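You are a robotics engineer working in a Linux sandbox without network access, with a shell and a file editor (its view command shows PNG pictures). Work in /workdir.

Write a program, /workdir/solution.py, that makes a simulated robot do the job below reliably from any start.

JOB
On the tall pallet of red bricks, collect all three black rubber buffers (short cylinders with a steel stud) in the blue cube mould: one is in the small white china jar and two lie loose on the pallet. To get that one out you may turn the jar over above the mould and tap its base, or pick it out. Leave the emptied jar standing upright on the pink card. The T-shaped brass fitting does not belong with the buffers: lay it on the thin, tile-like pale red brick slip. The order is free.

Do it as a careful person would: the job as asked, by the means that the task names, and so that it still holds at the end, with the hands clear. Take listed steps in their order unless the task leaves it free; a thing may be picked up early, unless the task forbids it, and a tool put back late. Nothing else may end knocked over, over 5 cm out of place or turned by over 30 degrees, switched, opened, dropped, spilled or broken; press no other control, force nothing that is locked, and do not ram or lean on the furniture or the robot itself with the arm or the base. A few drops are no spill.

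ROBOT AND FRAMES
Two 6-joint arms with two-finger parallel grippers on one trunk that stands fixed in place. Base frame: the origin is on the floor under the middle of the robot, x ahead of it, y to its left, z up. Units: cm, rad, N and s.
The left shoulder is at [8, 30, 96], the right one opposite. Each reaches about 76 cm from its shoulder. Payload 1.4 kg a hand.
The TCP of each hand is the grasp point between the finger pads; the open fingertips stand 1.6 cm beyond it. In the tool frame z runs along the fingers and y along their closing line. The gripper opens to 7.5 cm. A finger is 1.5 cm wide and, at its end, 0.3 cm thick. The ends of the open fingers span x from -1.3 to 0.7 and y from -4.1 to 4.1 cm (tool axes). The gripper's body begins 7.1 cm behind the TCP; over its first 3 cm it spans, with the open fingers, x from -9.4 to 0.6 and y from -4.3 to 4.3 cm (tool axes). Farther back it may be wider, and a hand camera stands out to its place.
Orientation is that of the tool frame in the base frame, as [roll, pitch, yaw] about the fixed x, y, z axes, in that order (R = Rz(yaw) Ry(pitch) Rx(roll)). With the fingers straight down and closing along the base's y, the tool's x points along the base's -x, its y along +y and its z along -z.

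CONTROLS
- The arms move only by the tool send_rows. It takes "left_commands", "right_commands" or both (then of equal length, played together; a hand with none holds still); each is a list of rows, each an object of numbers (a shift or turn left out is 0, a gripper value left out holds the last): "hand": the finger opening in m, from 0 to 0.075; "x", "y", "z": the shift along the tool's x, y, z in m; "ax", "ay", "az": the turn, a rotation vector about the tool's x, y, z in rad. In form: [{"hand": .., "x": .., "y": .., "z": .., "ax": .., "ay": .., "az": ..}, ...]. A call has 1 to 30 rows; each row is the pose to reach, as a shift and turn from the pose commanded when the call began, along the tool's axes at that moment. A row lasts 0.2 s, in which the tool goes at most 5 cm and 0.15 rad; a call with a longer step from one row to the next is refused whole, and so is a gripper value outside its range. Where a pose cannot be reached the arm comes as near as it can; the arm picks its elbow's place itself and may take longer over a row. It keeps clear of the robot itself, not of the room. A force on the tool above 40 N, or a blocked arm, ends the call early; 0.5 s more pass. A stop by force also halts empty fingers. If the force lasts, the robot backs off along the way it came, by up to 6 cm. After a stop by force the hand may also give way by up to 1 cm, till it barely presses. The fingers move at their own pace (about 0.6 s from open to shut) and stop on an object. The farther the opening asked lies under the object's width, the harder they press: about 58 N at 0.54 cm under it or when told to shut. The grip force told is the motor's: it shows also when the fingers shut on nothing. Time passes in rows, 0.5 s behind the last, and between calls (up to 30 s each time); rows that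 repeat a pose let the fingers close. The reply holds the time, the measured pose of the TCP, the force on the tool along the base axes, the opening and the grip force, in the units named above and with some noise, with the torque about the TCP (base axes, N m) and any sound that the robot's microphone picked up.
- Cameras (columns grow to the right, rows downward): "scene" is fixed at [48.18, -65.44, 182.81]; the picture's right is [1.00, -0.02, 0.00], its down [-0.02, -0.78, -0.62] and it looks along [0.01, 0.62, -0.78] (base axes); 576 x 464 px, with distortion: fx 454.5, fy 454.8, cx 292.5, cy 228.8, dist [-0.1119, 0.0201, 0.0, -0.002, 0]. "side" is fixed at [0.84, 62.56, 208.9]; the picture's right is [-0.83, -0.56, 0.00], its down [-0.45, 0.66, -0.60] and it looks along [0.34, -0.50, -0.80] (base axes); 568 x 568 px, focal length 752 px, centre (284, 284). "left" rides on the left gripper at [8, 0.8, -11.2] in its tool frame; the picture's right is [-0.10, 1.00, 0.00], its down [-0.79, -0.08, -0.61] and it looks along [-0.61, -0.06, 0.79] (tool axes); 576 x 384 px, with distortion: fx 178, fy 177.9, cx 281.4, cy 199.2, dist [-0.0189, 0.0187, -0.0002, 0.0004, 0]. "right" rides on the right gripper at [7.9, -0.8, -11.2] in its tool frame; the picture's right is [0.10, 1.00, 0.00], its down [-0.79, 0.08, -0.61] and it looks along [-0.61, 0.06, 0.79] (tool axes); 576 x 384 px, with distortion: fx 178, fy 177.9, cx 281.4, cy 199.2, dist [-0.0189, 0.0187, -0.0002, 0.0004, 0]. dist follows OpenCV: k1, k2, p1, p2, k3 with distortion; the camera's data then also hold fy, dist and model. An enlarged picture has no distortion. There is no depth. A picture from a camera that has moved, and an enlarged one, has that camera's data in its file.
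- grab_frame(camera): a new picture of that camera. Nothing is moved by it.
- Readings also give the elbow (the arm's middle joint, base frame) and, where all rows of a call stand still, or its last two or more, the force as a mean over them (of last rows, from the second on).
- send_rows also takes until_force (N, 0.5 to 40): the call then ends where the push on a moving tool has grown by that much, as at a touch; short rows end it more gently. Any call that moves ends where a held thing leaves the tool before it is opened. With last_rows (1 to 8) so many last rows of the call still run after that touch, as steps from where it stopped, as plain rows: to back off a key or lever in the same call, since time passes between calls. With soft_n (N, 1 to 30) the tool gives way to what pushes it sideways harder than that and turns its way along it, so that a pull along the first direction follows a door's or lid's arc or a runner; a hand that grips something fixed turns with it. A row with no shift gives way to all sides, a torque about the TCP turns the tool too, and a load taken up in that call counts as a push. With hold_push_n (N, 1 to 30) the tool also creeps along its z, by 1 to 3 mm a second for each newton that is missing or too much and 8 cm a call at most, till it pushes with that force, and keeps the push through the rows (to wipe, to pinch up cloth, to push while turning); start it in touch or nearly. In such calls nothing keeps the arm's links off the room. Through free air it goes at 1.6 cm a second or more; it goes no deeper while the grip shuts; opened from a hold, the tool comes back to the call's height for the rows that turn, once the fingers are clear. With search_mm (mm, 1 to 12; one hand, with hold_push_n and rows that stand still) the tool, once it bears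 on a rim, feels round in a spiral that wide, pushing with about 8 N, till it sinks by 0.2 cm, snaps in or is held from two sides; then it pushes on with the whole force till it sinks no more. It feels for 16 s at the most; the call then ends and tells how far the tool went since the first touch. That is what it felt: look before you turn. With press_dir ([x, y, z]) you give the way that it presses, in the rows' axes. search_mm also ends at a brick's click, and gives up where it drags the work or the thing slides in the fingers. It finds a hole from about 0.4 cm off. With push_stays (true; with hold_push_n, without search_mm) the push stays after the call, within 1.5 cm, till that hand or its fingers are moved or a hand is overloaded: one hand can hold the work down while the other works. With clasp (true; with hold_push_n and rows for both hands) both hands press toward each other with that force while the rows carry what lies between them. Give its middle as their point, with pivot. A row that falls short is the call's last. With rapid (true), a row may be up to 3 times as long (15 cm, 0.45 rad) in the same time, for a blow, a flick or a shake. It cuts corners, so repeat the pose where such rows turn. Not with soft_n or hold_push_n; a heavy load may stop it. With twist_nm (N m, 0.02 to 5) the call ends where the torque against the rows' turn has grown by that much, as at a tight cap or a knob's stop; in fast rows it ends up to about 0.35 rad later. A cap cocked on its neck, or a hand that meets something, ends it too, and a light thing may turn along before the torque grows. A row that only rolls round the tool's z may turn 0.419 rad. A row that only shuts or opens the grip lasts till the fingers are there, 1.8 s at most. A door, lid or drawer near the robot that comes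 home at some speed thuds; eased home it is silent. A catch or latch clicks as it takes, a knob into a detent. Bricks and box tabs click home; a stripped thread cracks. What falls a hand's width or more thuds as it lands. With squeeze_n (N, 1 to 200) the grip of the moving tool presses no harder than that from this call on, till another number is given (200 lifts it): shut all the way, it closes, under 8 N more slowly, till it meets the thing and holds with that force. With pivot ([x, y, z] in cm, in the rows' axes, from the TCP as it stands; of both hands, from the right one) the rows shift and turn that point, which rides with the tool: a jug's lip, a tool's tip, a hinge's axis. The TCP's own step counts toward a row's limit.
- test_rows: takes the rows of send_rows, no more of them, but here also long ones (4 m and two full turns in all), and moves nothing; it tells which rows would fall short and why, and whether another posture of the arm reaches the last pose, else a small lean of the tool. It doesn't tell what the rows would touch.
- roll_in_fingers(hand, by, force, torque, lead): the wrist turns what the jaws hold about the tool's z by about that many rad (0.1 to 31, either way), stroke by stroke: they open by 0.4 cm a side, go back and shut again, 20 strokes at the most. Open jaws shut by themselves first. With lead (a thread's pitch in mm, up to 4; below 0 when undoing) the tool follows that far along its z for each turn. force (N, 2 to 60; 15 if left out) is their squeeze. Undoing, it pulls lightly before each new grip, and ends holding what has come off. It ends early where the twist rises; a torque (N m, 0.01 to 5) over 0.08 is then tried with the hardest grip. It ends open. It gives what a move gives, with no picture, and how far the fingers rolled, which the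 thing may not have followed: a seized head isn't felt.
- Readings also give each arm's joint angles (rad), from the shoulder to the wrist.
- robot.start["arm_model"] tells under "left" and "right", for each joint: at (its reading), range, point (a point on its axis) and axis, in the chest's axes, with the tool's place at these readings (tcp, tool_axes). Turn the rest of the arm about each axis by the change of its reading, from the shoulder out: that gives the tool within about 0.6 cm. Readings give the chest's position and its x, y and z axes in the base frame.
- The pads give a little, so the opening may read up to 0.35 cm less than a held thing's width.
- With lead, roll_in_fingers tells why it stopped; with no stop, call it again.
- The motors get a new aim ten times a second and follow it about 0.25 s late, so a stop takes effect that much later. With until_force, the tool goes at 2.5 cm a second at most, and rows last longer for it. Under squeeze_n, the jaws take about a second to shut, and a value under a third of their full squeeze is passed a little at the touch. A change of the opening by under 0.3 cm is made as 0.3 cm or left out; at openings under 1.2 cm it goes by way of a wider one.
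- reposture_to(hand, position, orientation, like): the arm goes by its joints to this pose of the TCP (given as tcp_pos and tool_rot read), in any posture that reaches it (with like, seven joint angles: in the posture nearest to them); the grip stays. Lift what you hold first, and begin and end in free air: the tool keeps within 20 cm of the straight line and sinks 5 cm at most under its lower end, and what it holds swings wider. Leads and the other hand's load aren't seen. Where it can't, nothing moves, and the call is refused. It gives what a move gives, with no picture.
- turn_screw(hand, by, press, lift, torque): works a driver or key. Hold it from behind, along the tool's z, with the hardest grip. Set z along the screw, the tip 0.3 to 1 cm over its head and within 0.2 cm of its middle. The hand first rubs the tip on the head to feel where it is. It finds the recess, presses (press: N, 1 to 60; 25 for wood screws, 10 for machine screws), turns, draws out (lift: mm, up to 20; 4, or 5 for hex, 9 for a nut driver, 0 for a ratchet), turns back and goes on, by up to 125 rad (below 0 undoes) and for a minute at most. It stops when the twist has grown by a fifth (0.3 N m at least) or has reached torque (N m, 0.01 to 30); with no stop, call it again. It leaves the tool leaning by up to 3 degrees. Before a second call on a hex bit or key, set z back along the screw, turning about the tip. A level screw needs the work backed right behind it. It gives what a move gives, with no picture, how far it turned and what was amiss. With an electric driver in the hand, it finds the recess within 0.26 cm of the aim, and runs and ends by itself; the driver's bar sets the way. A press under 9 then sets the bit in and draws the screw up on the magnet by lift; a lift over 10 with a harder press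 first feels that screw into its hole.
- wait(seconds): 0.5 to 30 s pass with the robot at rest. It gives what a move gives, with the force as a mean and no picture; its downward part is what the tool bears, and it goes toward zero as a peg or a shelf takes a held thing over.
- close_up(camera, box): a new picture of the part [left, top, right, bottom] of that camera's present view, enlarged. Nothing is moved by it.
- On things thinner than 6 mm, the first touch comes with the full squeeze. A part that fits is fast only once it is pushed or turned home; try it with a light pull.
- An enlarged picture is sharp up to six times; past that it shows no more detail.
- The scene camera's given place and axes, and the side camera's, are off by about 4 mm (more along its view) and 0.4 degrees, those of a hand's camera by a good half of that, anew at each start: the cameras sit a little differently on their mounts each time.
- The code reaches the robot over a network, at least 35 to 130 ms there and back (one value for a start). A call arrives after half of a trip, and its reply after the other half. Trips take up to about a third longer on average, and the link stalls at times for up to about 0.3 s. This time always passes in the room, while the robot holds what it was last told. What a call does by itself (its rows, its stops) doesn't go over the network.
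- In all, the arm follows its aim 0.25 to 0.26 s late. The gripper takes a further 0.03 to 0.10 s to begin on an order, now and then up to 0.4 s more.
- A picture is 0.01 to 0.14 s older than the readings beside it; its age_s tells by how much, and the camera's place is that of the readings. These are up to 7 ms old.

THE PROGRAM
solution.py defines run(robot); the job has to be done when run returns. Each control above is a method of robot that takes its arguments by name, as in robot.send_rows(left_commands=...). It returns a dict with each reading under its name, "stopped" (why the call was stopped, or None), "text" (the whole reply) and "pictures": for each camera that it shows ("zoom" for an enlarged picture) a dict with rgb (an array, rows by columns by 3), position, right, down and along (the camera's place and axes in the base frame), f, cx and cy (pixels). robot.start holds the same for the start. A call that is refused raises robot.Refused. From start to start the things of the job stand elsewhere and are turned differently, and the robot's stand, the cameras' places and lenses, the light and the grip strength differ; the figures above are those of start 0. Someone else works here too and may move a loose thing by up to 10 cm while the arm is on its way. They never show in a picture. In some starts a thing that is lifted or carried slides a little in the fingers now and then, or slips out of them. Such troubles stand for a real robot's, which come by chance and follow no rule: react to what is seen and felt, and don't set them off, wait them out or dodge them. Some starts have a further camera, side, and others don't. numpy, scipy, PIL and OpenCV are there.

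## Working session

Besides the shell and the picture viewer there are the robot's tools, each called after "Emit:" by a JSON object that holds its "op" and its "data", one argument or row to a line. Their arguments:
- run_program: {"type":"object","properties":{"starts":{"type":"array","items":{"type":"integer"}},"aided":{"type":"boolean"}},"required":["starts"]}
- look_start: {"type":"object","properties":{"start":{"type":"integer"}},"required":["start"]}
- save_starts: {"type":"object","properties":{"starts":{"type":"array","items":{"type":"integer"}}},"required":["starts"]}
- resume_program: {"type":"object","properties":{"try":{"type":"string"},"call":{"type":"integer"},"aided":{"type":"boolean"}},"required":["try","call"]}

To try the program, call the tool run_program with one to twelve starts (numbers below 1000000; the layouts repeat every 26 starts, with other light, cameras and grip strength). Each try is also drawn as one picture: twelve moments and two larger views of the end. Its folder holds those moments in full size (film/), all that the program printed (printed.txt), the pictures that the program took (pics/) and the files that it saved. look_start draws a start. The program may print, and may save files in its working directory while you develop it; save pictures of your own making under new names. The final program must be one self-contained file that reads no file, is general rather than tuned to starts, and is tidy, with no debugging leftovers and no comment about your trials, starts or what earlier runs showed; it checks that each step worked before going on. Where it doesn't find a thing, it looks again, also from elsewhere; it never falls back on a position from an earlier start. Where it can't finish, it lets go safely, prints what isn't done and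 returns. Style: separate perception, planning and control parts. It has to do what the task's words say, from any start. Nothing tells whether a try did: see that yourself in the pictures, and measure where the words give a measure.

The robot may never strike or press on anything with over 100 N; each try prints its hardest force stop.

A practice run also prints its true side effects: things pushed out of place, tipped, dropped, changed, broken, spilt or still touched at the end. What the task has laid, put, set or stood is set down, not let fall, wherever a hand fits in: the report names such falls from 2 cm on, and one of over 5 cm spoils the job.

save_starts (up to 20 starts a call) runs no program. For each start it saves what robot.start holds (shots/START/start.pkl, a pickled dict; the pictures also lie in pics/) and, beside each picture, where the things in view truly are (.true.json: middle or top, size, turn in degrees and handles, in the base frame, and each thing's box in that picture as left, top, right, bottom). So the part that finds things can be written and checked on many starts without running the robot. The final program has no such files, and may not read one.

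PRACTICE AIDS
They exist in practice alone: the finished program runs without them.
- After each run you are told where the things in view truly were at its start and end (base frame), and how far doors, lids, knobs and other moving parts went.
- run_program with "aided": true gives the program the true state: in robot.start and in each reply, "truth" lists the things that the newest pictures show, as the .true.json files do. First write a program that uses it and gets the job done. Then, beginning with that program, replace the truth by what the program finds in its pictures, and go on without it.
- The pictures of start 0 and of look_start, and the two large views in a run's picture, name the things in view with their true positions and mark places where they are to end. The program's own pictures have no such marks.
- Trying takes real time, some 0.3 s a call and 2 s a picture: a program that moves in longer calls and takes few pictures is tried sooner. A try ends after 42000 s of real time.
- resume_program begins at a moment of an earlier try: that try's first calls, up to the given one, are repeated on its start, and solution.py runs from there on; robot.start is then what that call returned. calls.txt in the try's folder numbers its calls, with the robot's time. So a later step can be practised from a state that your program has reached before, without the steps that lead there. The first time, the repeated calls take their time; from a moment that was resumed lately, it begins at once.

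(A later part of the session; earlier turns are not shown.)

```bash
cd /workdir && cat dev/lib.py dev/ed.py dev/p1.py dev/mont.py
```

```text
import sys,glob,pickle,json,time; sys.path.insert(0,'/workdir/dev')
for _f in sorted(glob.glob('/workdir/src/*.py')): exec(compile(open(_f).read(),_f,'exec'))
from mont import mont
np.set_printoptions(precision=2,suppress=True,linewidth=200)
KIND={'rubber buffer':BUFFER,'empty cube mould':MOULD,'cube mould':MOULD,'sugar bowl':JAR,'index card':CARD,'brass tee':TEE,'brick slip':SLIP}
def true_things(tr):
    out=[]
    for t in tr:
        sh=KIND.get(t['name'])
        if t['name']=='facing brick' and t['centre'][2]>106: sh=THICK_BRICK
        if sh is None: continue
        T=flat_pose(t['centre'][0],t['centre'][1],t['foot_top_z'][0],t['yaw']*DEG)
        if sh is TEE: T=T@pose([0,-0.65,0])
        out.append(Thing(sh,T))
    return out
def draw(sight,view,things,S=1.0,col=(255,0,0),im=None):
    if im is None:
        im=view.rgb.copy(); m=np.isfinite(view.screen); im[m]=im[m]*0.7+np.array([0,60,0])
        im=cv2.resize(im,None,fx=S,fy=S)
    cam=sight.camera(view)
    for t in things:
        for pts,n,cue in outline_samples(view,cam,t):
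            px,d=view.project(apply(t.pose,pts),cam)
            for p in px:
                if abs(p).max()<1e4: cv2.circle(im,(int((p[0]+.5)*S),int((p[1]+.5)*S)),1,col,-1)
    return im
def tool_of(r,side): return pose(r[side+'_tcp_pos'],Rotation.from_euler('xyz',r[side+'_tool_rot']).as_matrix())
def load_sights(path,start):
    L=pickle.load(open(path,'rb')); st=pickle.load(open(f'/workdir/shots/{start}/start.pkl','rb'))
    out=[]
    for l in L[1:]:
        side=l[1]; g=white_balance(st['pictures'][side]['rgb'])
        pic=list(l[2]['pictures'].values())[0]
        if len(l)==4:
            T=tool_of(l[3],side); masks=[apply(T,b) for b in hand_blocks(l[3][side+'_gripper_width'])]
            s=Sight([View(pic,g,masks)],T); s.tag=l[0]; s.side=side; s.truth=l[2]['truth']; s.q=np.array(l[3][side+'_joint angles']); out.append(s)
        else: s.views.append(View(pic,g,masks))
    return out
def start_truth(n):
    th={}
    for f in glob.glob(f'/workdir/shots/{n}/pics/000_*.true.json'):
        for t in json.load(open(f))['things']: th[(t['name'],tuple(t['centre']))]=t
    return list(th.values())
def start_of(n): return pickle.load(open(f'/workdir/shots/{n}/start.pkl','rb'))
def replay(d):
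    """hand sights of a run: Sight with .side .truth .opening .n"""
    L=pickle.load(open(d+'/log.pkl','rb')); st=L[0][2]; last=st; out=[]
    G={s:white_balance(p['rgb']) for s,p in st['pictures'].items()}
    for i,(n,k,r) in enumerate(L):
        if 'left_tcp_pos' in r: last=r
        if n=='grab_frame' and k['camera'] in ('left','right'):
            side=k['camera']; T=tool_of(last,side); w=last[side+'_gripper_width']; masks=[apply(T,b) for b in hand_blocks(w)]
            s=Sight([View(r['pictures'][side],G[side],masks)],T); s.side=side; s.truth=r.get('truth'); s.opening=w; s.n=i; out.append(s)
        elif n=='close_up' and k['camera'] in ('left','right'):
            s.views.append(View(r['pictures']['zoom'],G[side],masks))
    return out
def sub(path,*pairs):
    s=open(path).read()
    for a,b in pairs:
        assert a in s,(path,a)
        s=s.replace(a,b)
    open(path,'w').write(s)
def cut(path,a,b,new):
    s=open(path).read(); i=s.index(a); j=s.index(b,i) if b else len(s)
    open(path,'w').write(s[:i]+new+s[j:])
exec(open('/workdir/dev/lib.py').read())
for n in map(int,sys.argv[1:]):
    st=start_of(n); W=World(); W.things=true_things(start_truth(n))
    for cam in ('scene','side'):
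        if cam in st['pictures']:
            pic=st['pictures'][cam]; v=View(pic,white_balance(pic['rgb'])); s=Sight([v],v.camera)
            if not W.one(THICK_BRICK) and W.one(SLIP): W.things+=[t for t in find(s,SLIP,W.one(SLIP).place,30,[]) if t.shape is THICK_BRICK][:1]
            W.map_stack(s)
    K={s:Kinematics(st['arm_model'][s],np.array(st['chest position'])) for s in ('left','right')}
    print('==',n,[t.name for t in W.lacking()],'stack',W.stack.place[:2],'%.0f'%(yaw_of(W.stack.pose)/DEG),'mould in stack',apply(inverse(W.stack.pose),W.one(MOULD).place[None])[0][:2])
    B=sorted(W.all(BUFFER),key=lambda t:(-t.place[2].round(),t.place[0]))
    for t in B[:1]+W.all(JAR)+B[1:]+W.all(TEE):
        site=SITES[t.shape]; tg=W.one(site.shape)
        if not tg: continue
        res=[]; t0=time.time()
        for s in K:
            P=Planner(K[s],lambda T:T,W)
            for g in GRIPS[t.shape]:
                c,tot=P.plan_transfer(t,g); res.append((tot,s,g,c,P))
        tot,s,g,c,P=min(res,key=lambda r:r[0]); t1=time.time()
        c,gc=P.refine_grasp(t,g,c)
        w=P.grasps(t,g,c[None]).select(0); held=inverse(w.key)@t.pose; W.things.remove(t)
        c2,tot2=P.plan_release(t,held,g)
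        w2=P.releases(t.shape,held,g,c2[None]).select(0)
        print('%-6s'%t.shape.name,t.place[:2].round(),s[0],GRIPS[t.shape].index(g),'cost %.1f g %.1f r %.1f'%(tot,gc,tot2),'sw %.0f tilt %.0f rate %.1f'%tuple(c/DEG),'| xy',c2[:2].round(1),(c2[2:5]/DEG).round(),'lift %.1f lean %.1f rate %.1f'%(c2[5],c2[6],c2[7]/DEG),'t %.0f %.0f'%(t1-t0,time.time()-t1))
        t.pose=flat_pose(*w2.pivot[:2],tg.place[2]+site.floor,yaw_of(w2.key@held)); W.things.append(t)
import sys,pickle,cv2,numpy as np
def mont(ims,cols,path,labels=None):
    h=max(i.shape[0] for i in ims); w=max(i.shape[1] for i in ims)
    rows=(len(ims)+cols-1)//cols
    M=np.zeros((rows*h,cols*w,3),np.uint8)
    for k,i in enumerate(ims):
        i=np.ascontiguousarray(i).copy()
        if labels: 
            cv2.putText(i,str(labels[k]),(5,20),0,0.7,(0,0,0),4); cv2.putText(i,str(labels[k]),(5,20),0,0.7,(255,255,0),2)
        M[k//cols*h:k//cols*h+i.shape[0],k%cols*w:k%cols*w+i.shape[1]]=i
    cv2.imwrite(path,M[...,::-1])
if __name__=='__main__':
    cam=sys.argv[1]; ss=[int(x) for x in sys.argv[3:]]
    mont([pickle.load(open(f'shots/{s}/start.pkl','rb'))['pictures'][cam]['rgb'] for s in ss],3,sys.argv[2],ss)
```

View /workdir/runs/008_start24/film.png

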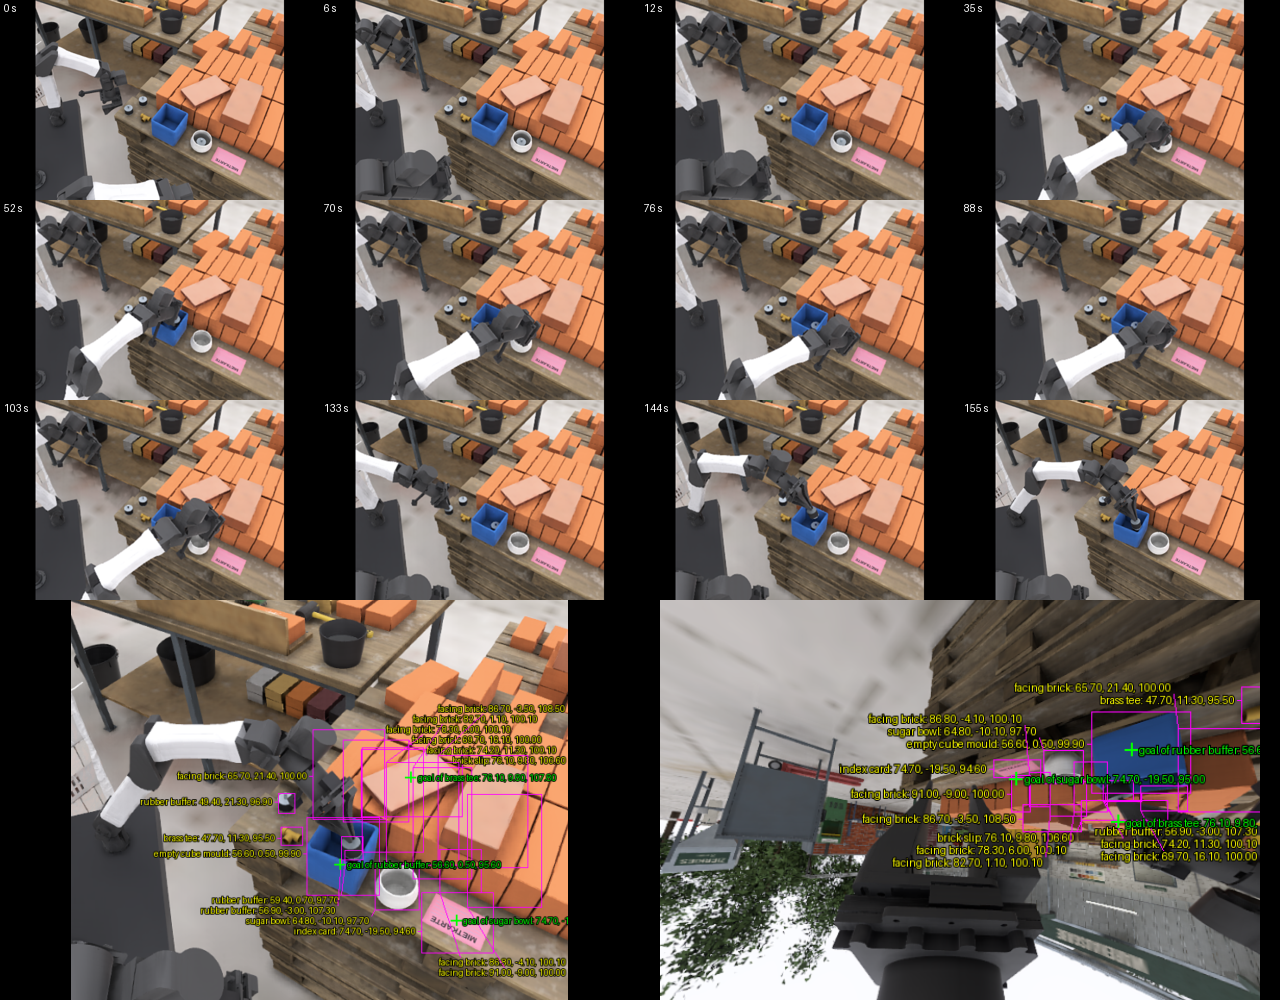

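```bash
cd /workdir && python dev/mont.py 2>/dev/null; python - <<'E'
import cv2,numpy as np
ims=[cv2.imread('runs/008_start24/t%03d_look.jpg'%i) for i in (9,11,19)]
w=max(i.shape[1] for i in ims)
cv2.imwrite('v/a.png',np.vstack([np.pad(i,((0,0),(0,w-i.shape[1]),(0,0))) for i in ims]))
E
```

```text
(no output)
```

View /workdir/v/a.png

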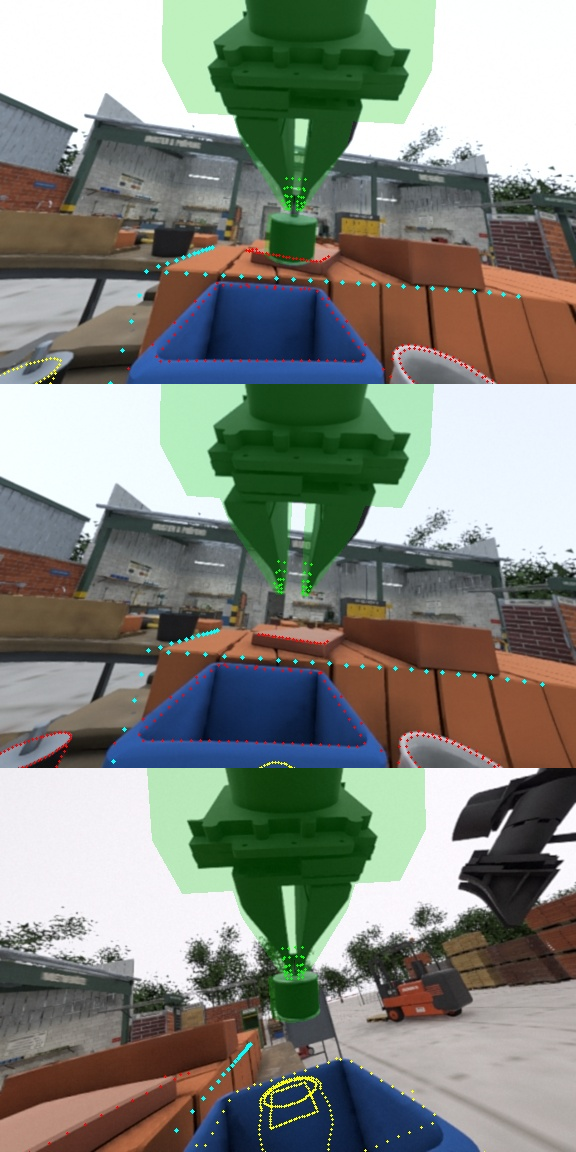

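```bash
cd /workdir && cat > dev/tt.py <<'E'
# print true poses whenever they change
import sys,pickle,numpy as np
L=pickle.load(open(sys.argv[1]+'/log.pkl','rb')); last={}
for i,(n,k,r) in enumerate(L):
    for t in r.get('truth') or []:
        if t['name'] in ('facing brick',): continue
        c=np.array(t['centre']); key=t['name']
        prev=last.setdefault(key,[])
        if not any(np.linalg.norm(c-p[0])<0.15 and abs(t['yaw']-p[1])<2 for p in prev):
            prev.append((c,t['yaw'])); print(i,n,key,c,t['yaw'],t.get('size'))
E
python dev/tt.py runs/008_start24
```

```text
0 start rubber buffer [66.3 -9.6 97.7] 130.0 [3.9, 3.9, 4.8]
0 start empty cube mould [56.2  1.5 99.9] 130.0 [11.6, 11.6, 10.8]
0 start rubber buffer [41.6 18.  96.9] 130.0 [3.9, 3.9, 4.8]
0 start rubber buffer [49.4 21.3 96.9] 130.0 [3.9, 3.9, 4.8]
0 start sugar bowl [66.3 -9.6 97.7] 130.0 [8.9, 8.9, 6.5]
0 start index card [ 74.7 -19.5  94.6] 130.0 [12.7, 7.6, 0.2]
0 start brass tee [47.7 11.3 95.5] 130.0 [4.7, 3.4, 2.1]
0 start brick slip [ 76.1   9.8 106.6] -168.0 [20.0, 11.2, 1.8]
18 send_rows rubber buffer [66.4 -9.8 97.7] 130.0 [3.9, 3.9, 4.8]
19 send_rows rubber buffer [ 66.2  -9.9 105.3] 130.0 [3.9, 3.9, 4.8]
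20 send_rows rubber buffer [ 56.2   0.  111.7] 141.0 [3.9, 3.9, 4.8]
22 send_rows rubber buffer [ 58.9   1.4 102. ] 144.0 [3.9, 3.9, 4.8]
25 send_rows rubber buffer [59.5  1.7 99.7] 143.0 [3.9, 3.9, 4.8]
26 send_rows rubber buffer [59.1  1.5 97.7] 143.0 [3.9, 3.9, 4.8]
39 send_rows sugar bowl [65.5 -9.8 98. ] 141.0 [8.9, 8.9, 6.5]
40 send_rows sugar bowl [ 65.  -10.1  98. ] 141.0 [8.9, 8.9, 6.5]
42 send_rows sugar bowl [ 64.8 -10.3 108.8] 140.0 [8.9, 8.9, 6.5]
43 send_rows sugar bowl [ 65.2  -9.9 102. ] 141.0 [8.9, 8.9, 6.5]
44 send_rows sugar bowl [ 65.4 -10.1  98.6] 141.0 [8.9, 8.9, 6.5]
45 send_rows sugar bowl [ 64.8 -10.1  97.7] 143.0 [8.9, 8.9, 6.5]
61 send_rows rubber buffer [ 41.4  17.8 105.8] 128.0 [3.9, 3.9, 4.8]
62 send_rows rubber buffer [ 55.8  -1.4 112.4] 87.0 [3.9, 3.9, 4.8]
64 send_rows rubber buffer [59.4  0.8 97.8] 149.0 [3.9, 3.9, 4.8]
64 send_rows empty cube mould [ 56.6   0.5 100. ] 136.0 [11.6, 11.6, 10.8]
64 send_rows rubber buffer [ 57.1  -3.2 107.3] 84.0 [3.9, 3.9, 4.8]
66 send_rows rubber buffer [ 56.9  -3.  107.3] 84.0 [3.9, 3.9, 4.8]
```

```bash
cd /workdir && grep -v "miss \[" runs/008_start3/trace.txt | cut -c1-230 | sed -n '/choose tee/,$p' | head -70; python dev/tt.py runs/008_start3 | grep -v buffer
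```

```text
choose tee [51.87 11.09 94.5 ] left 3 cost 3.6 [-14.18  49.07   2.07]
   send 112 t=265.0 rows 16 l aim-read [ 0.09 -0.01 -0.14 -0.33  0.36  0.13] F [-6.7, -0.8, -3.4] w 5.79 0.0   
#38 look l tcp [ 51.5  12.2 105.7] err [ 0.7 -0.8  0.4  1.5 -2.6 -0.4] mou:0.8/1.00 *tee:1.0/0.98 [51.8  11.01 94.5 ]
refined 0.4 [-0.21 48.01  1.02]
   send 115 t=268.3 rows 9 l aim-read [ 0.1   0.07 -0.63  0.53  0.74 -0.03] F [-0.1, 0.8, 1.8] w 5.79 0.1   
#39 look l tcp [51.1 11.5 99.1] err [ 0.8 -0.6  0.2  1.9 -2.5  0. ] mou:0.4/0.96 *tee:1.0/0.92 [51.77 10.91 94.5 ]
   send 118 t=270.1 rows 5 l aim-read [-0.01 -0.03 -0.78  0.58  0.87  0.02] F [-5.7, 1.5, -1.1] w 5.79 0.0   
#40 look l tcp [51.2 11.7 96.3] err [ 0.8 -0.5  0.1  1.4 -2.8  0.1] *tee:1.0/0.99 [51.77 10.88 94.5 ]
at grip, off [ 0.04  0.24 -0.05]
   send 121 t=272.2 rows 2 l aim-read [-0.02  0.01 -0.48  0.48  0.49  0.05] F [-0.5, 0.8, 0.9] w 3.3 39.9   
gripped 3.3
   send 122 t=275.1 rows 12 l aim-read [ 0.03 -0.14  0.44 -1.04 -0.7   0.03] F [-3.2, 0.2, -1.2] w 3.3 39.7   
release cost 2.7 [  3.82   0.19  10.36  32.17 -12.27   0.     0.48   0.4 ]
   send 123 t=282.1 rows 17 l aim-read [ 0.3  -0.19  0.06 -0.4  -0.58  0.19] F [6.3, -3.4, 3.0] w 3.3 39.7   
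held [-0.2  -0.5   0.2   2.48 -0.21  4.01] 3.3
#41 look l tcp [ 61.9  -8.  114.7] err [ 0.6 -1.3  1.1  0.5 -4.1 -1.4]  [ 68.89  -9.76 106.5 ]
release cost 2.6 [ 3.87  0.22 10.28 31.69 -8.06  0.    0.52  0.23]
   send 126 t=286.0 rows 7 l aim-read [ 0.54  0.13 -0.13 -0.17 -0.73  0.5 ] F [-8.6, 5.6, -4.3] w 3.3 39.8   
held [-0.05 -0.21  0.15  6.39  3.18 -2.35] 3.3
#42 look l tcp [ 63.6  -7.  112.9] err [ 0.6 -1.3  1.1  0.5 -4.1 -1.4]  [ 68.89  -9.76 106.5 ]
   send 129 t=288.2 rows 6 l aim-read [ 0.17 -0.31 -0.51  0.36 -0.17  0.27] F [-1.5, 1.3, 0.4] w 3.3 40.0   
at release, off [0.22 0.06 0.23] 3.3
   send 130 t=289.3 rows 2 l aim-read [ 0.14 -0.28 -0.51  0.25 -0.15  0.28] F [-6.3, 4.3, -2.4] w 5.79 0.1   
   send 131 t=292.1 rows 11 l aim-read [-0.33  0.06  1.23 -0.34 -0.64  0.19] F [8.7, -4.8, 3.3] w 5.79 0.1   
#43 look l tcp [ 61.3  -5.7 116.2] err [ 0.6 -1.3  1.1  0.9 -2.9 -1.5] sli:0.3/1.00 *tee:1.0/0.90 [ 66.27  -8.28 108.3 ]
   send 134 t=297.3 rows 21 l aim-read [-0.49 -0.19 -0.19 -0.19  0.49 -0.22] F [3.7, -0.8, 3.9] w 5.79 0.1   
#44 overview None None mou:1.0/0.91 thi:1.0/0.64 sli:1.0/0.98 car:0.7/0.95 buf:0.3/0.89 jar:1.0/0.95 buf:0.8/0.91 buf:0.6/0.29 tee:1.0/0.23 
   send 136 t=300.3 rows 8 l aim-read [ 0.13 -0.25 -0.02 -0.01  0.03  0.29] F [-3.5, 1.6, -3.9] w 7.49 0.1   
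#45 look l tcp [ 39.   17.5 115.7] err [ 0.2 -1.   0.9  0.9 -1.6 -0.6] mou:0.9/0.93 thi:0.5/0.76 sli:0.5/0.26 car:0.7/0.97 jar:1.0/0.69 
#46 survey l tcp [ 39.   17.5 115.7] err [ 0.2 -1.   0.9  0.9 -1.6 -0.6] mou:0.9/0.93 thi:0.5/0.76 sli:0.5/0.26 car:0.7/0.97 jar:1.0/0.69 
   send 138 t=303.0 rows 8 l aim-read [-0.02 -0.02  0.3   0.01 -0.43 -0.18] F [2.2, -0.6, 5.4] w 7.49 0.0   
   send 139 t=305.0 rows 7 r aim-read [ 0.15  0.23 -0.24 -0.26  0.18  0.49] F [-4.0, -2.2, -6.3] w 7.49 0.0   
#47 look r tcp [ 40.  -18.2 116.1] err [-0.5 -1.9 -0.4  0.5  1.4 -0.1] mou:1.0/0.88 thi:0.6/0.94 sli:0.7/0.85 car:0.6/0.90 jar:1.0/0.89 tee:1.0/0.28 
#48 survey r tcp [ 40.  -18.2 116.1] err [-0.5 -1.9 -0.4  0.5  1.4 -0.1] mou:1.0/0.88 thi:0.6/0.94 sli:0.7/0.85 car:0.6/0.90 jar:1.0/0.89 tee:1.0/0.66 
lacking []
choose tee [ 67.99  -7.54 107.5 ] right 2 cost 1.7 [-11.49  68.33   1.76]
   send 141 t=313.5 rows 12 r aim-read [ 0.23 -0.07 -0.2  -0.11 -0.49  0.12] F [-11.7, -3.6, -6.5] w 5.79 0.1   
#49 look r tcp [ 69.   -7.3 117.4] err [ 1.  -2.6 -0.9  0.1 -1.2  0. ] *tee:0.7/0.86 [ 67.44  -7.52 107.5 ]
SETBACK tee it has been moved
   send 144 t=316.6 rows 5 r aim-read [-0.35 -0.2   1.03  0.43 -1.02  0.1 ] F [6.5, 1.7, 1.6] w 5.79 0.0   
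choose tee [ 67.44  -7.52 107.5 ] right 3 cost 2088.4 [-0.15 72.    1.48]
SETBACK tee no hand gets at it
choose tee [ 67.44  -7.52 107.5 ] right 3 cost 2088.4 [-0.15 72.    1.48]
SETBACK tee no hand gets at it
choose tee [ 67.44  -7.52 107.5 ] right 3 cost 2088.4 [-0.15 72.    1.48]
SETBACK tee no hand gets at it
   send 145 t=322.7 rows 22 r aim-read [-0.26 -0.02 -0.03  0.11  0.34 -0.49] F [1.4, 2.2, -0.6] w 5.79 0.1   
#50 overview None None mou:1.0/0.97 thi:1.0/0.64 sli:1.0/1.00 car:0.7/0.92 buf:0.3/0.89 jar:1.0/0.97 buf:0.8/0.91 buf:0.5/0.29 tee:1.0/0.74 
   send 147 t=326.0 rows 8 l aim-read [ 0.48 -0.16 -0.03  0.16  0.13  0.15] F [-4.4, 2.2, -5.3] w 7.49 0.0   
#51 look l tcp [ 39.4  17.2 116.1] err [ 0.2 -0.9  0.9  1.  -1.6 -0.4] mou:0.9/0.93 thi:0.6/0.78 sli:0.6/0.65 car:0.7/0.97 jar:1.0/0.67 tee:0.1/0.80 
#52 survey l tcp [ 39.4  17.2 116.1] err [ 0.2 -0.9  0.9  1.  -1.6 -0.4] mou:0.9/0.93 thi:0.6/0.78 sli:0.6/0.65 car:0.7/0.97 jar:1.0/0.67 tee:0.1/0.80 
   send 149 t=328.8 rows 8 l aim-read [-0.11 -0.17  0.03  0.11 -0.05 -0.05] F [1.0, -2.1, 2.4] w 7.49 0.1   
   send 150 t=330.8 rows 7 r aim-read [-0.09  0.3  -0.13 -0.1   0.37  0.69] F [1.2, -0.6, 1.3] w 7.49 0.0   
#53 look r tcp [ 38.8 -18.2 116.5] err [-0.5 -2.1 -0.4  0.5  1.8  1.6] mou:0.9/0.86 thi:0.6/0.61 sli:0.7/0.10 car:0.8/0.90 buf:0.1/0.67 jar:1.0/0.90 tee:1.0/0.44 
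#54 survey r tcp [ 38.8 -18.2 116.5] err [-0.5 -2.1 -0.4  0.5  1.8  1.6] mou:0.9/0.86 thi:0.6/0.61 car:0.8/0.90 buf:0.1/0.67 jar:1.0/0.90 tee:1.0/0.44 sli:0.8/0.84 
lacking []
   send 152 t=333.9 rows 7 r aim-read [-0.08 -0.16 -0.05  0.02 -0.56 -0.55] F [2.1, 2.7, 4.1] w 7.49 0.1   
0 start empty cube mould [50.8 -1.  99.9] 89.0 [11.6, 11.6, 10.8]
0 start sugar bowl [ 51.  -16.   97.7] 89.0 [8.9, 8.9, 6.5]
0 start index card [ 50.8 -29.   94.6] 89.0 [12.7, 7.6, 0.2]
0 start brass tee [50.8 12.  95.5] 89.0 [4.7, 3.4, 2.1]
0 start brick slip [ 71.2  -7.8 106.6] 151.0 [20.0, 11.2, 1.8]
40 send_rows sugar bowl [ 50.9 -16.4  98.2] 87.0 [8.9, 8.9, 6.5]
41 send_rows sugar bowl [ 50.4 -16.7 100.3] 86.0 [8.9, 8.9, 6.5]
42 send_rows sugar bowl [ 50.8 -29.4 101.7] 113.0 [8.9, 8.9, 6.5]
45 send_rows sugar bowl [ 50.6 -29.1  99.6] 121.0 [8.9, 8.9, 6.5]
48 send_rows sugar bowl [ 50.5 -29.3  98. ] 121.0 [8.9, 8.9, 6.5]
121 send_rows brass tee [50.6 12.  95.5] 89.0 [4.7, 3.4, 2.1]
122 send_rows brass tee [ 50.3  12.2 104.9] 89.0 [4.7, 3.4, 2.1]
123 send_rows brass tee [ 61.8  -7.1 113.9] 157.0 [4.7, 3.4, 2.1]
126 send_rows brass tee [ 63.3  -6.2 112.1] 158.0 [4.7, 3.4, 2.1]
129 send_rows brass tee [ 64.3  -6.4 109.6] 158.0 [4.7, 3.4, 2.1]
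130 send_rows brass tee [ 64.7  -6.6 108.5] 159.0 [4.7, 3.4, 2.1]
```

```bash
cd /workdir && cat > dev/ts.py <<'E'
# stack trace overlays: ts.py run n n n
import cv2,numpy as np,sys,glob
ims=[cv2.imread(glob.glob('/workdir/runs/%s/t%03d_*.jpg'%(sys.argv[1],int(i)))[0]) for i in sys.argv[2:]]
for im,i in zip(ims,sys.argv[2:]): cv2.putText(im,i,(5,20),0,0.7,(0,0,255),2)
w=max(i.shape[1] for i in ims); ims=[np.pad(i,((0,0),(0,w-i.shape[1]),(0,0))) for i in ims]
cols=1 if w>700 and len(ims)<4 else 2
if len(ims)%cols: ims.append(0*ims[0])
cv2.imwrite('/workdir/v/a.png',np.vstack([np.hstack(ims[i:i+cols]) for i in range(0,len(ims),cols)]))
E
python dev/ts.py 008_start3 41 42 43 44 47 53
```

```text
(no output)
```

View /workdir/v/a.png

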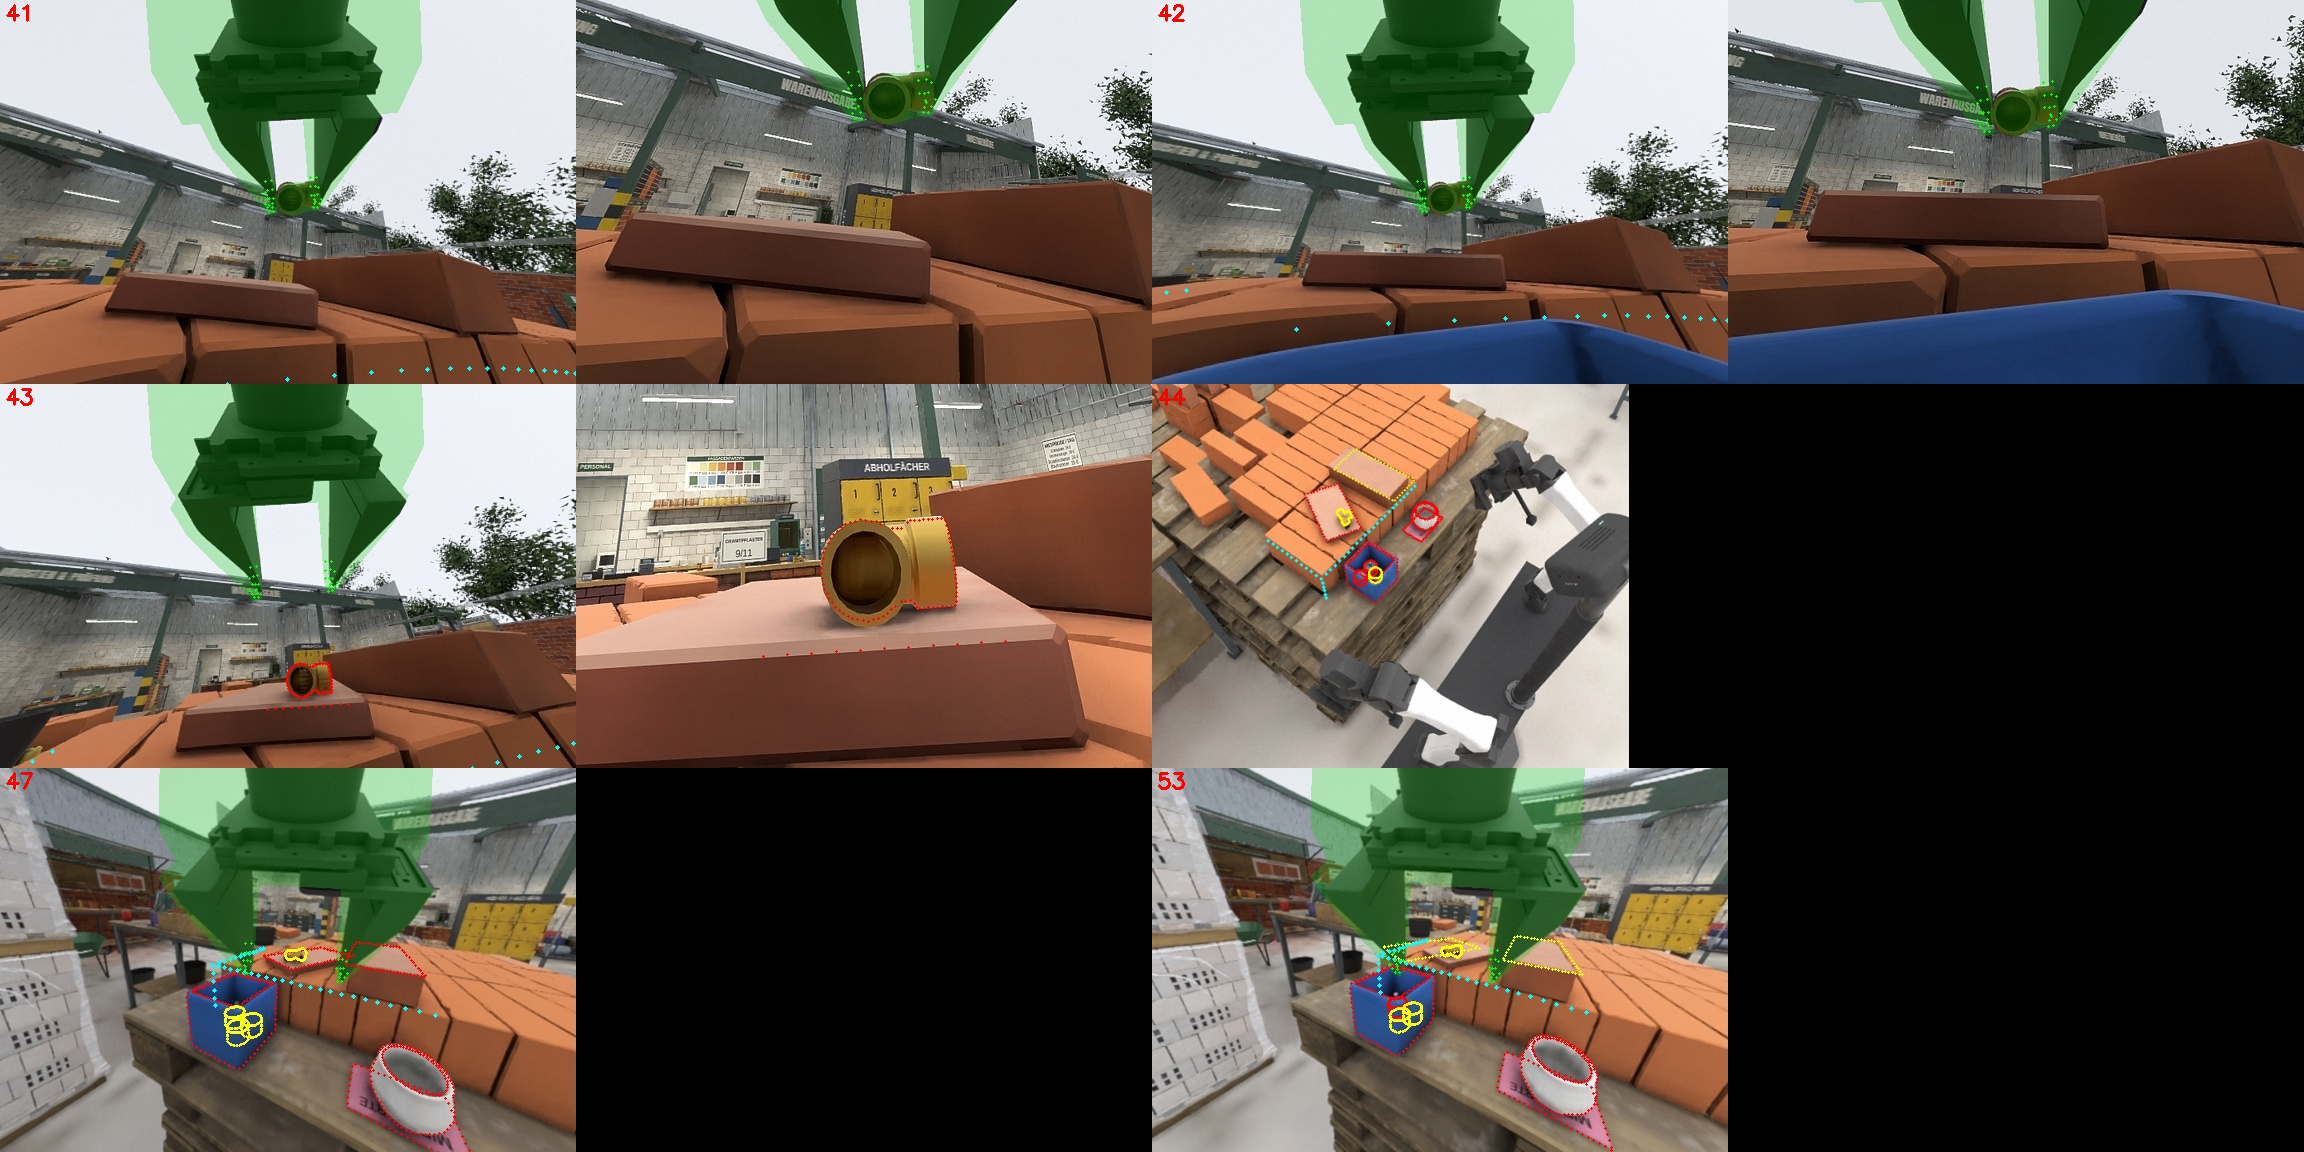

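```bash
cd /workdir && grep -v "miss \[\|send " runs/008_start3/trace.txt | cut -c1-230 | grep -B6 -A8 "SETBACK buffer"; python dev/tt.py runs/008_start3 | grep buffer | sed -n 1,22p; grep -v "miss \[\|send " runs/008_start0/trace.txt | cut -c1-230 | grep -A16 "choose jar";  python dev/tt.py runs/008_start0 | grep sugar
```

```text
at release, off [ 0.01  0.04 -0.36] 0.58
#23 look l tcp [ 52.5  -3.2 113.9] err [ 0.8 -1.1  0.4  1.2 -1.1 -0.8] mou:0.2/0.87 sli:1.0/0.93 car:0.1/0.71 jar:0.9/0.79 [53.64 -4.53 95.3 ]
choose buffer [59.24 17.18 94.5 ] left 0 cost 6.6 [ 9.4  42.65  0.25]
#24 look l tcp [ 58.4  18.1 108.3] err [ 0.4 -0.8  0.3  0.  -1.6 -1.3] mou:0.3/0.92 tee:0.2/0.96 *buf:1.0/0.96 [59.2  17.32 94.5 ]
refined 0.2 [ 0.66 45.49  0.  ]
#25 look l tcp [ 58.1  17.3 101.5] err [ 0.2 -0.6  0.3  0.  -0.8 -0.8] mou:0.3/1.00 tee:1.0/0.99 *buf:1.0/0.21 [59.2  17.32 94.5 ]
SETBACK buffer it is not where it was
#26 overview None None mou:1.0/0.90 thi:1.0/0.64 sli:1.0/0.98 car:0.7/0.89 tee:1.0/0.91 buf:0.3/0.93 jar:1.0/0.96 buf:0.9/0.91 buf:1.0/0.91 
#27 look l tcp [ 39.5  16.7 116.4] err [ 0.1 -1.   0.8  1.  -1.7 -0.7] mou:1.0/0.93 thi:0.5/0.63 sli:0.5/1.00 car:0.7/0.97 tee:1.0/0.95 jar:1.0/0.73 buf:1.0/0.94 
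#28 survey l tcp [ 39.5  16.7 116.4] err [ 0.1 -1.   0.8  1.  -1.7 -0.7] mou:1.0/0.93 thi:0.5/0.63 sli:0.5/1.00 car:0.7/0.97 tee:1.0/0.95 jar:1.0/0.73 buf:1.0/0.94 
#29 look r tcp [ 39.2 -18.9 115.6] err [-0.6 -1.8 -0.5 -0.3  1.9  1. ] mou:0.9/0.84 thi:0.6/0.58 sli:0.9/0.98 car:0.6/0.97 tee:0.3/1.00 jar:1.0/0.90 buf:1.0/0.93 
#30 survey r tcp [ 39.2 -18.9 115.6] err [-0.6 -1.8 -0.5 -0.3  1.9  1. ] mou:0.9/0.84 thi:0.6/0.58 sli:0.9/0.98 car:0.6/0.97 tee:0.3/1.00 jar:1.0/0.90 buf:1.0/0.93 
lacking []
choose buffer [50.05 19.91 94.5 ] left 0 cost 6.8 [ 4.21 41.57  0.03]
#31 look l tcp [ 49.8  20.3 107.6] err [ 0.3 -0.6  0.3  0.  -1.9 -1. ] mou:0.9/0.91 tee:1.0/0.98 jar:0.1/0.18 *buf:1.0/0.96 [50.07 19.71 94.5 ]
0 start rubber buffer [ 51.  -16.   97.7] 89.0 [3.9, 3.9, 4.8]
0 start rubber buffer [50.6 21.  96.9] 89.0 [3.9, 3.9, 4.8]
0 start rubber buffer [58.7 18.4 96.9] 89.0 [3.9, 3.9, 4.8]
19 send_rows rubber buffer [ 50.9 -16.5 106. ] 87.0 [3.9, 3.9, 4.8]
20 send_rows rubber buffer [ 49.1  -2.  109.5] 77.0 [3.9, 3.9, 4.8]
23 send_rows rubber buffer [ 52.    0.9 101.2] 75.0 [3.9, 3.9, 4.8]
26 send_rows rubber buffer [53.   0.9 98.5] 74.0 [3.9, 3.9, 4.8]
27 send_rows rubber buffer [53.6  1.3 97.7] 73.0 [3.9, 3.9, 4.8]
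64 send_rows rubber buffer [50.5 20.6 97.1] 86.0 [3.9, 3.9, 4.8]
65 send_rows rubber buffer [ 50.3  20.7 105.6] 86.0 [3.9, 3.9, 4.8]
66 send_rows rubber buffer [ 52.   -3.3 111.9] 73.0 [3.9, 3.9, 4.8]
68 send_rows rubber buffer [ 52.8  -3.8 102.1] 71.0 [3.9, 3.9, 4.8]
71 send_rows rubber buffer [53.3 -3.3 99.3] 71.0 [3.9, 3.9, 4.8]
72 send_rows rubber buffer [53.1 -3.3 97.7] 71.0 [3.9, 3.9, 4.8]
78 send_rows rubber buffer [49.6 20.6 96.9] 90.0 [3.9, 3.9, 4.8]
100 send_rows rubber buffer [ 49.4  20.5 105.6] 89.0 [3.9, 3.9, 4.8]
101 send_rows rubber buffer [ 49.8  -2.6 113. ] 87.0 [3.9, 3.9, 4.8]
103 send_rows rubber buffer [ 49.8  -2.6 113. ] 82.0 [3.9, 3.9, 4.8]
105 send_rows rubber buffer [ 50.3  -3.1 102.9] 87.0 [3.9, 3.9, 4.8]
108 send_rows rubber buffer [ 50.7  -2.1 101.1] 82.0 [3.9, 3.9, 4.8]
109 send_rows rubber buffer [48.3 -2.1 97.3] 84.0 [3.9, 3.9, 4.8]
choose jar [ 52.38 -14.68  94.5 ] right 0 cost 1.4 [-25.21  35.92   0.  ]
#12 look r tcp [ 51.9 -18.1 109.7] err [ 0.5  0.5  0.2  0.6  0.3 -1.4] mou:0.3/0.73 *jar:1.0/0.95 thi:0.5/0.50 sli:0.7/0.38 car:0.8/1.00 buf:0.3/0.70 [ 52.33 -14.69  94.5 ]
refined 1.4 [-26.05  35.79   0.  ]
#13 look r tcp [ 50.9 -18.4 103. ] err [ 0.3  0.5  0.2  0.7 -0.2 -1. ] mou:0.4/0.68 *jar:0.9/0.95 car:1.0/0.98 [ 52.27 -14.71  94.5 ]
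#14 look r tcp [ 51.2 -18.3 100.5] err [ 0.3  0.4  0.2  0.6 -0.5 -1.3] mou:0.3/0.94 *jar:0.9/0.98 car:1.0/0.98 [ 52.31 -14.71  94.5 ]
at grip, off [-0.06 -0.01  0.07]
gripped 0.67
release cost 0.0 [ 0.    0.   -0.04  0.    0.    0.    0.    0.  ]
held [ 0.08  0.91  0.38 -3.56  6.01  4.4 ] 0.67
#15 look r tcp [ 50.9 -32.9 103.3] err [ 0.2  0.6  0.1  0.3  0.6 -1.5] mou:0.2/0.67 *car:0.8/1.00 [ 51.73 -29.31  94.5 ]
release cost 0.0 [ 0.    0.   -0.04  0.    0.    0.    0.    0.  ]
held [-0.16 -0.39 -0.68 -2.06 -6.48 -0.78] 0.67
#16 look r tcp [ 50.  -33.3 103.2] err [ 0.2  0.4  0.1  0.7  0.6 -1.6] mou:0.2/0.67 *car:0.8/1.00 [ 51.74 -29.29  94.5 ]
at release, off [-0.25  0.14 -0.  ] 0.67
#17 look r tcp [ 51.5 -32.7 108.5] err [ 0.3  0.7  0.2  0.6  0.7 -1.3] mou:0.2/0.66 sli:0.5/0.19 car:0.7/0.92 *jar:1.0/0.93 [ 51.51 -29.13  94.7 ]
SETBACK jar it does not lie where it should
choose buffer [49.97 21.7  94.5 ] left 0 cost 4.6 [ 0.91 43.47  2.49]
0 start sugar bowl [ 51.8 -15.   97.7] 89.0 [8.9, 8.9, 6.5]
40 send_rows sugar bowl [ 51.8 -14.9  98. ] 89.0 [8.9, 8.9, 6.5]
41 send_rows sugar bowl [ 51.1 -15.  100.2] 89.0 [8.9, 8.9, 6.5]
42 send_rows sugar bowl [ 50.7 -29.5 100.9] 97.0 [8.9, 8.9, 6.5]
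45 send_rows sugar bowl [ 50.1 -30.1 100.5] 98.0 [8.9, 8.9, 6.5]
48 send_rows sugar bowl [ 50.9 -29.5  98. ] 97.0 [8.9, 8.9, 6.5]
```

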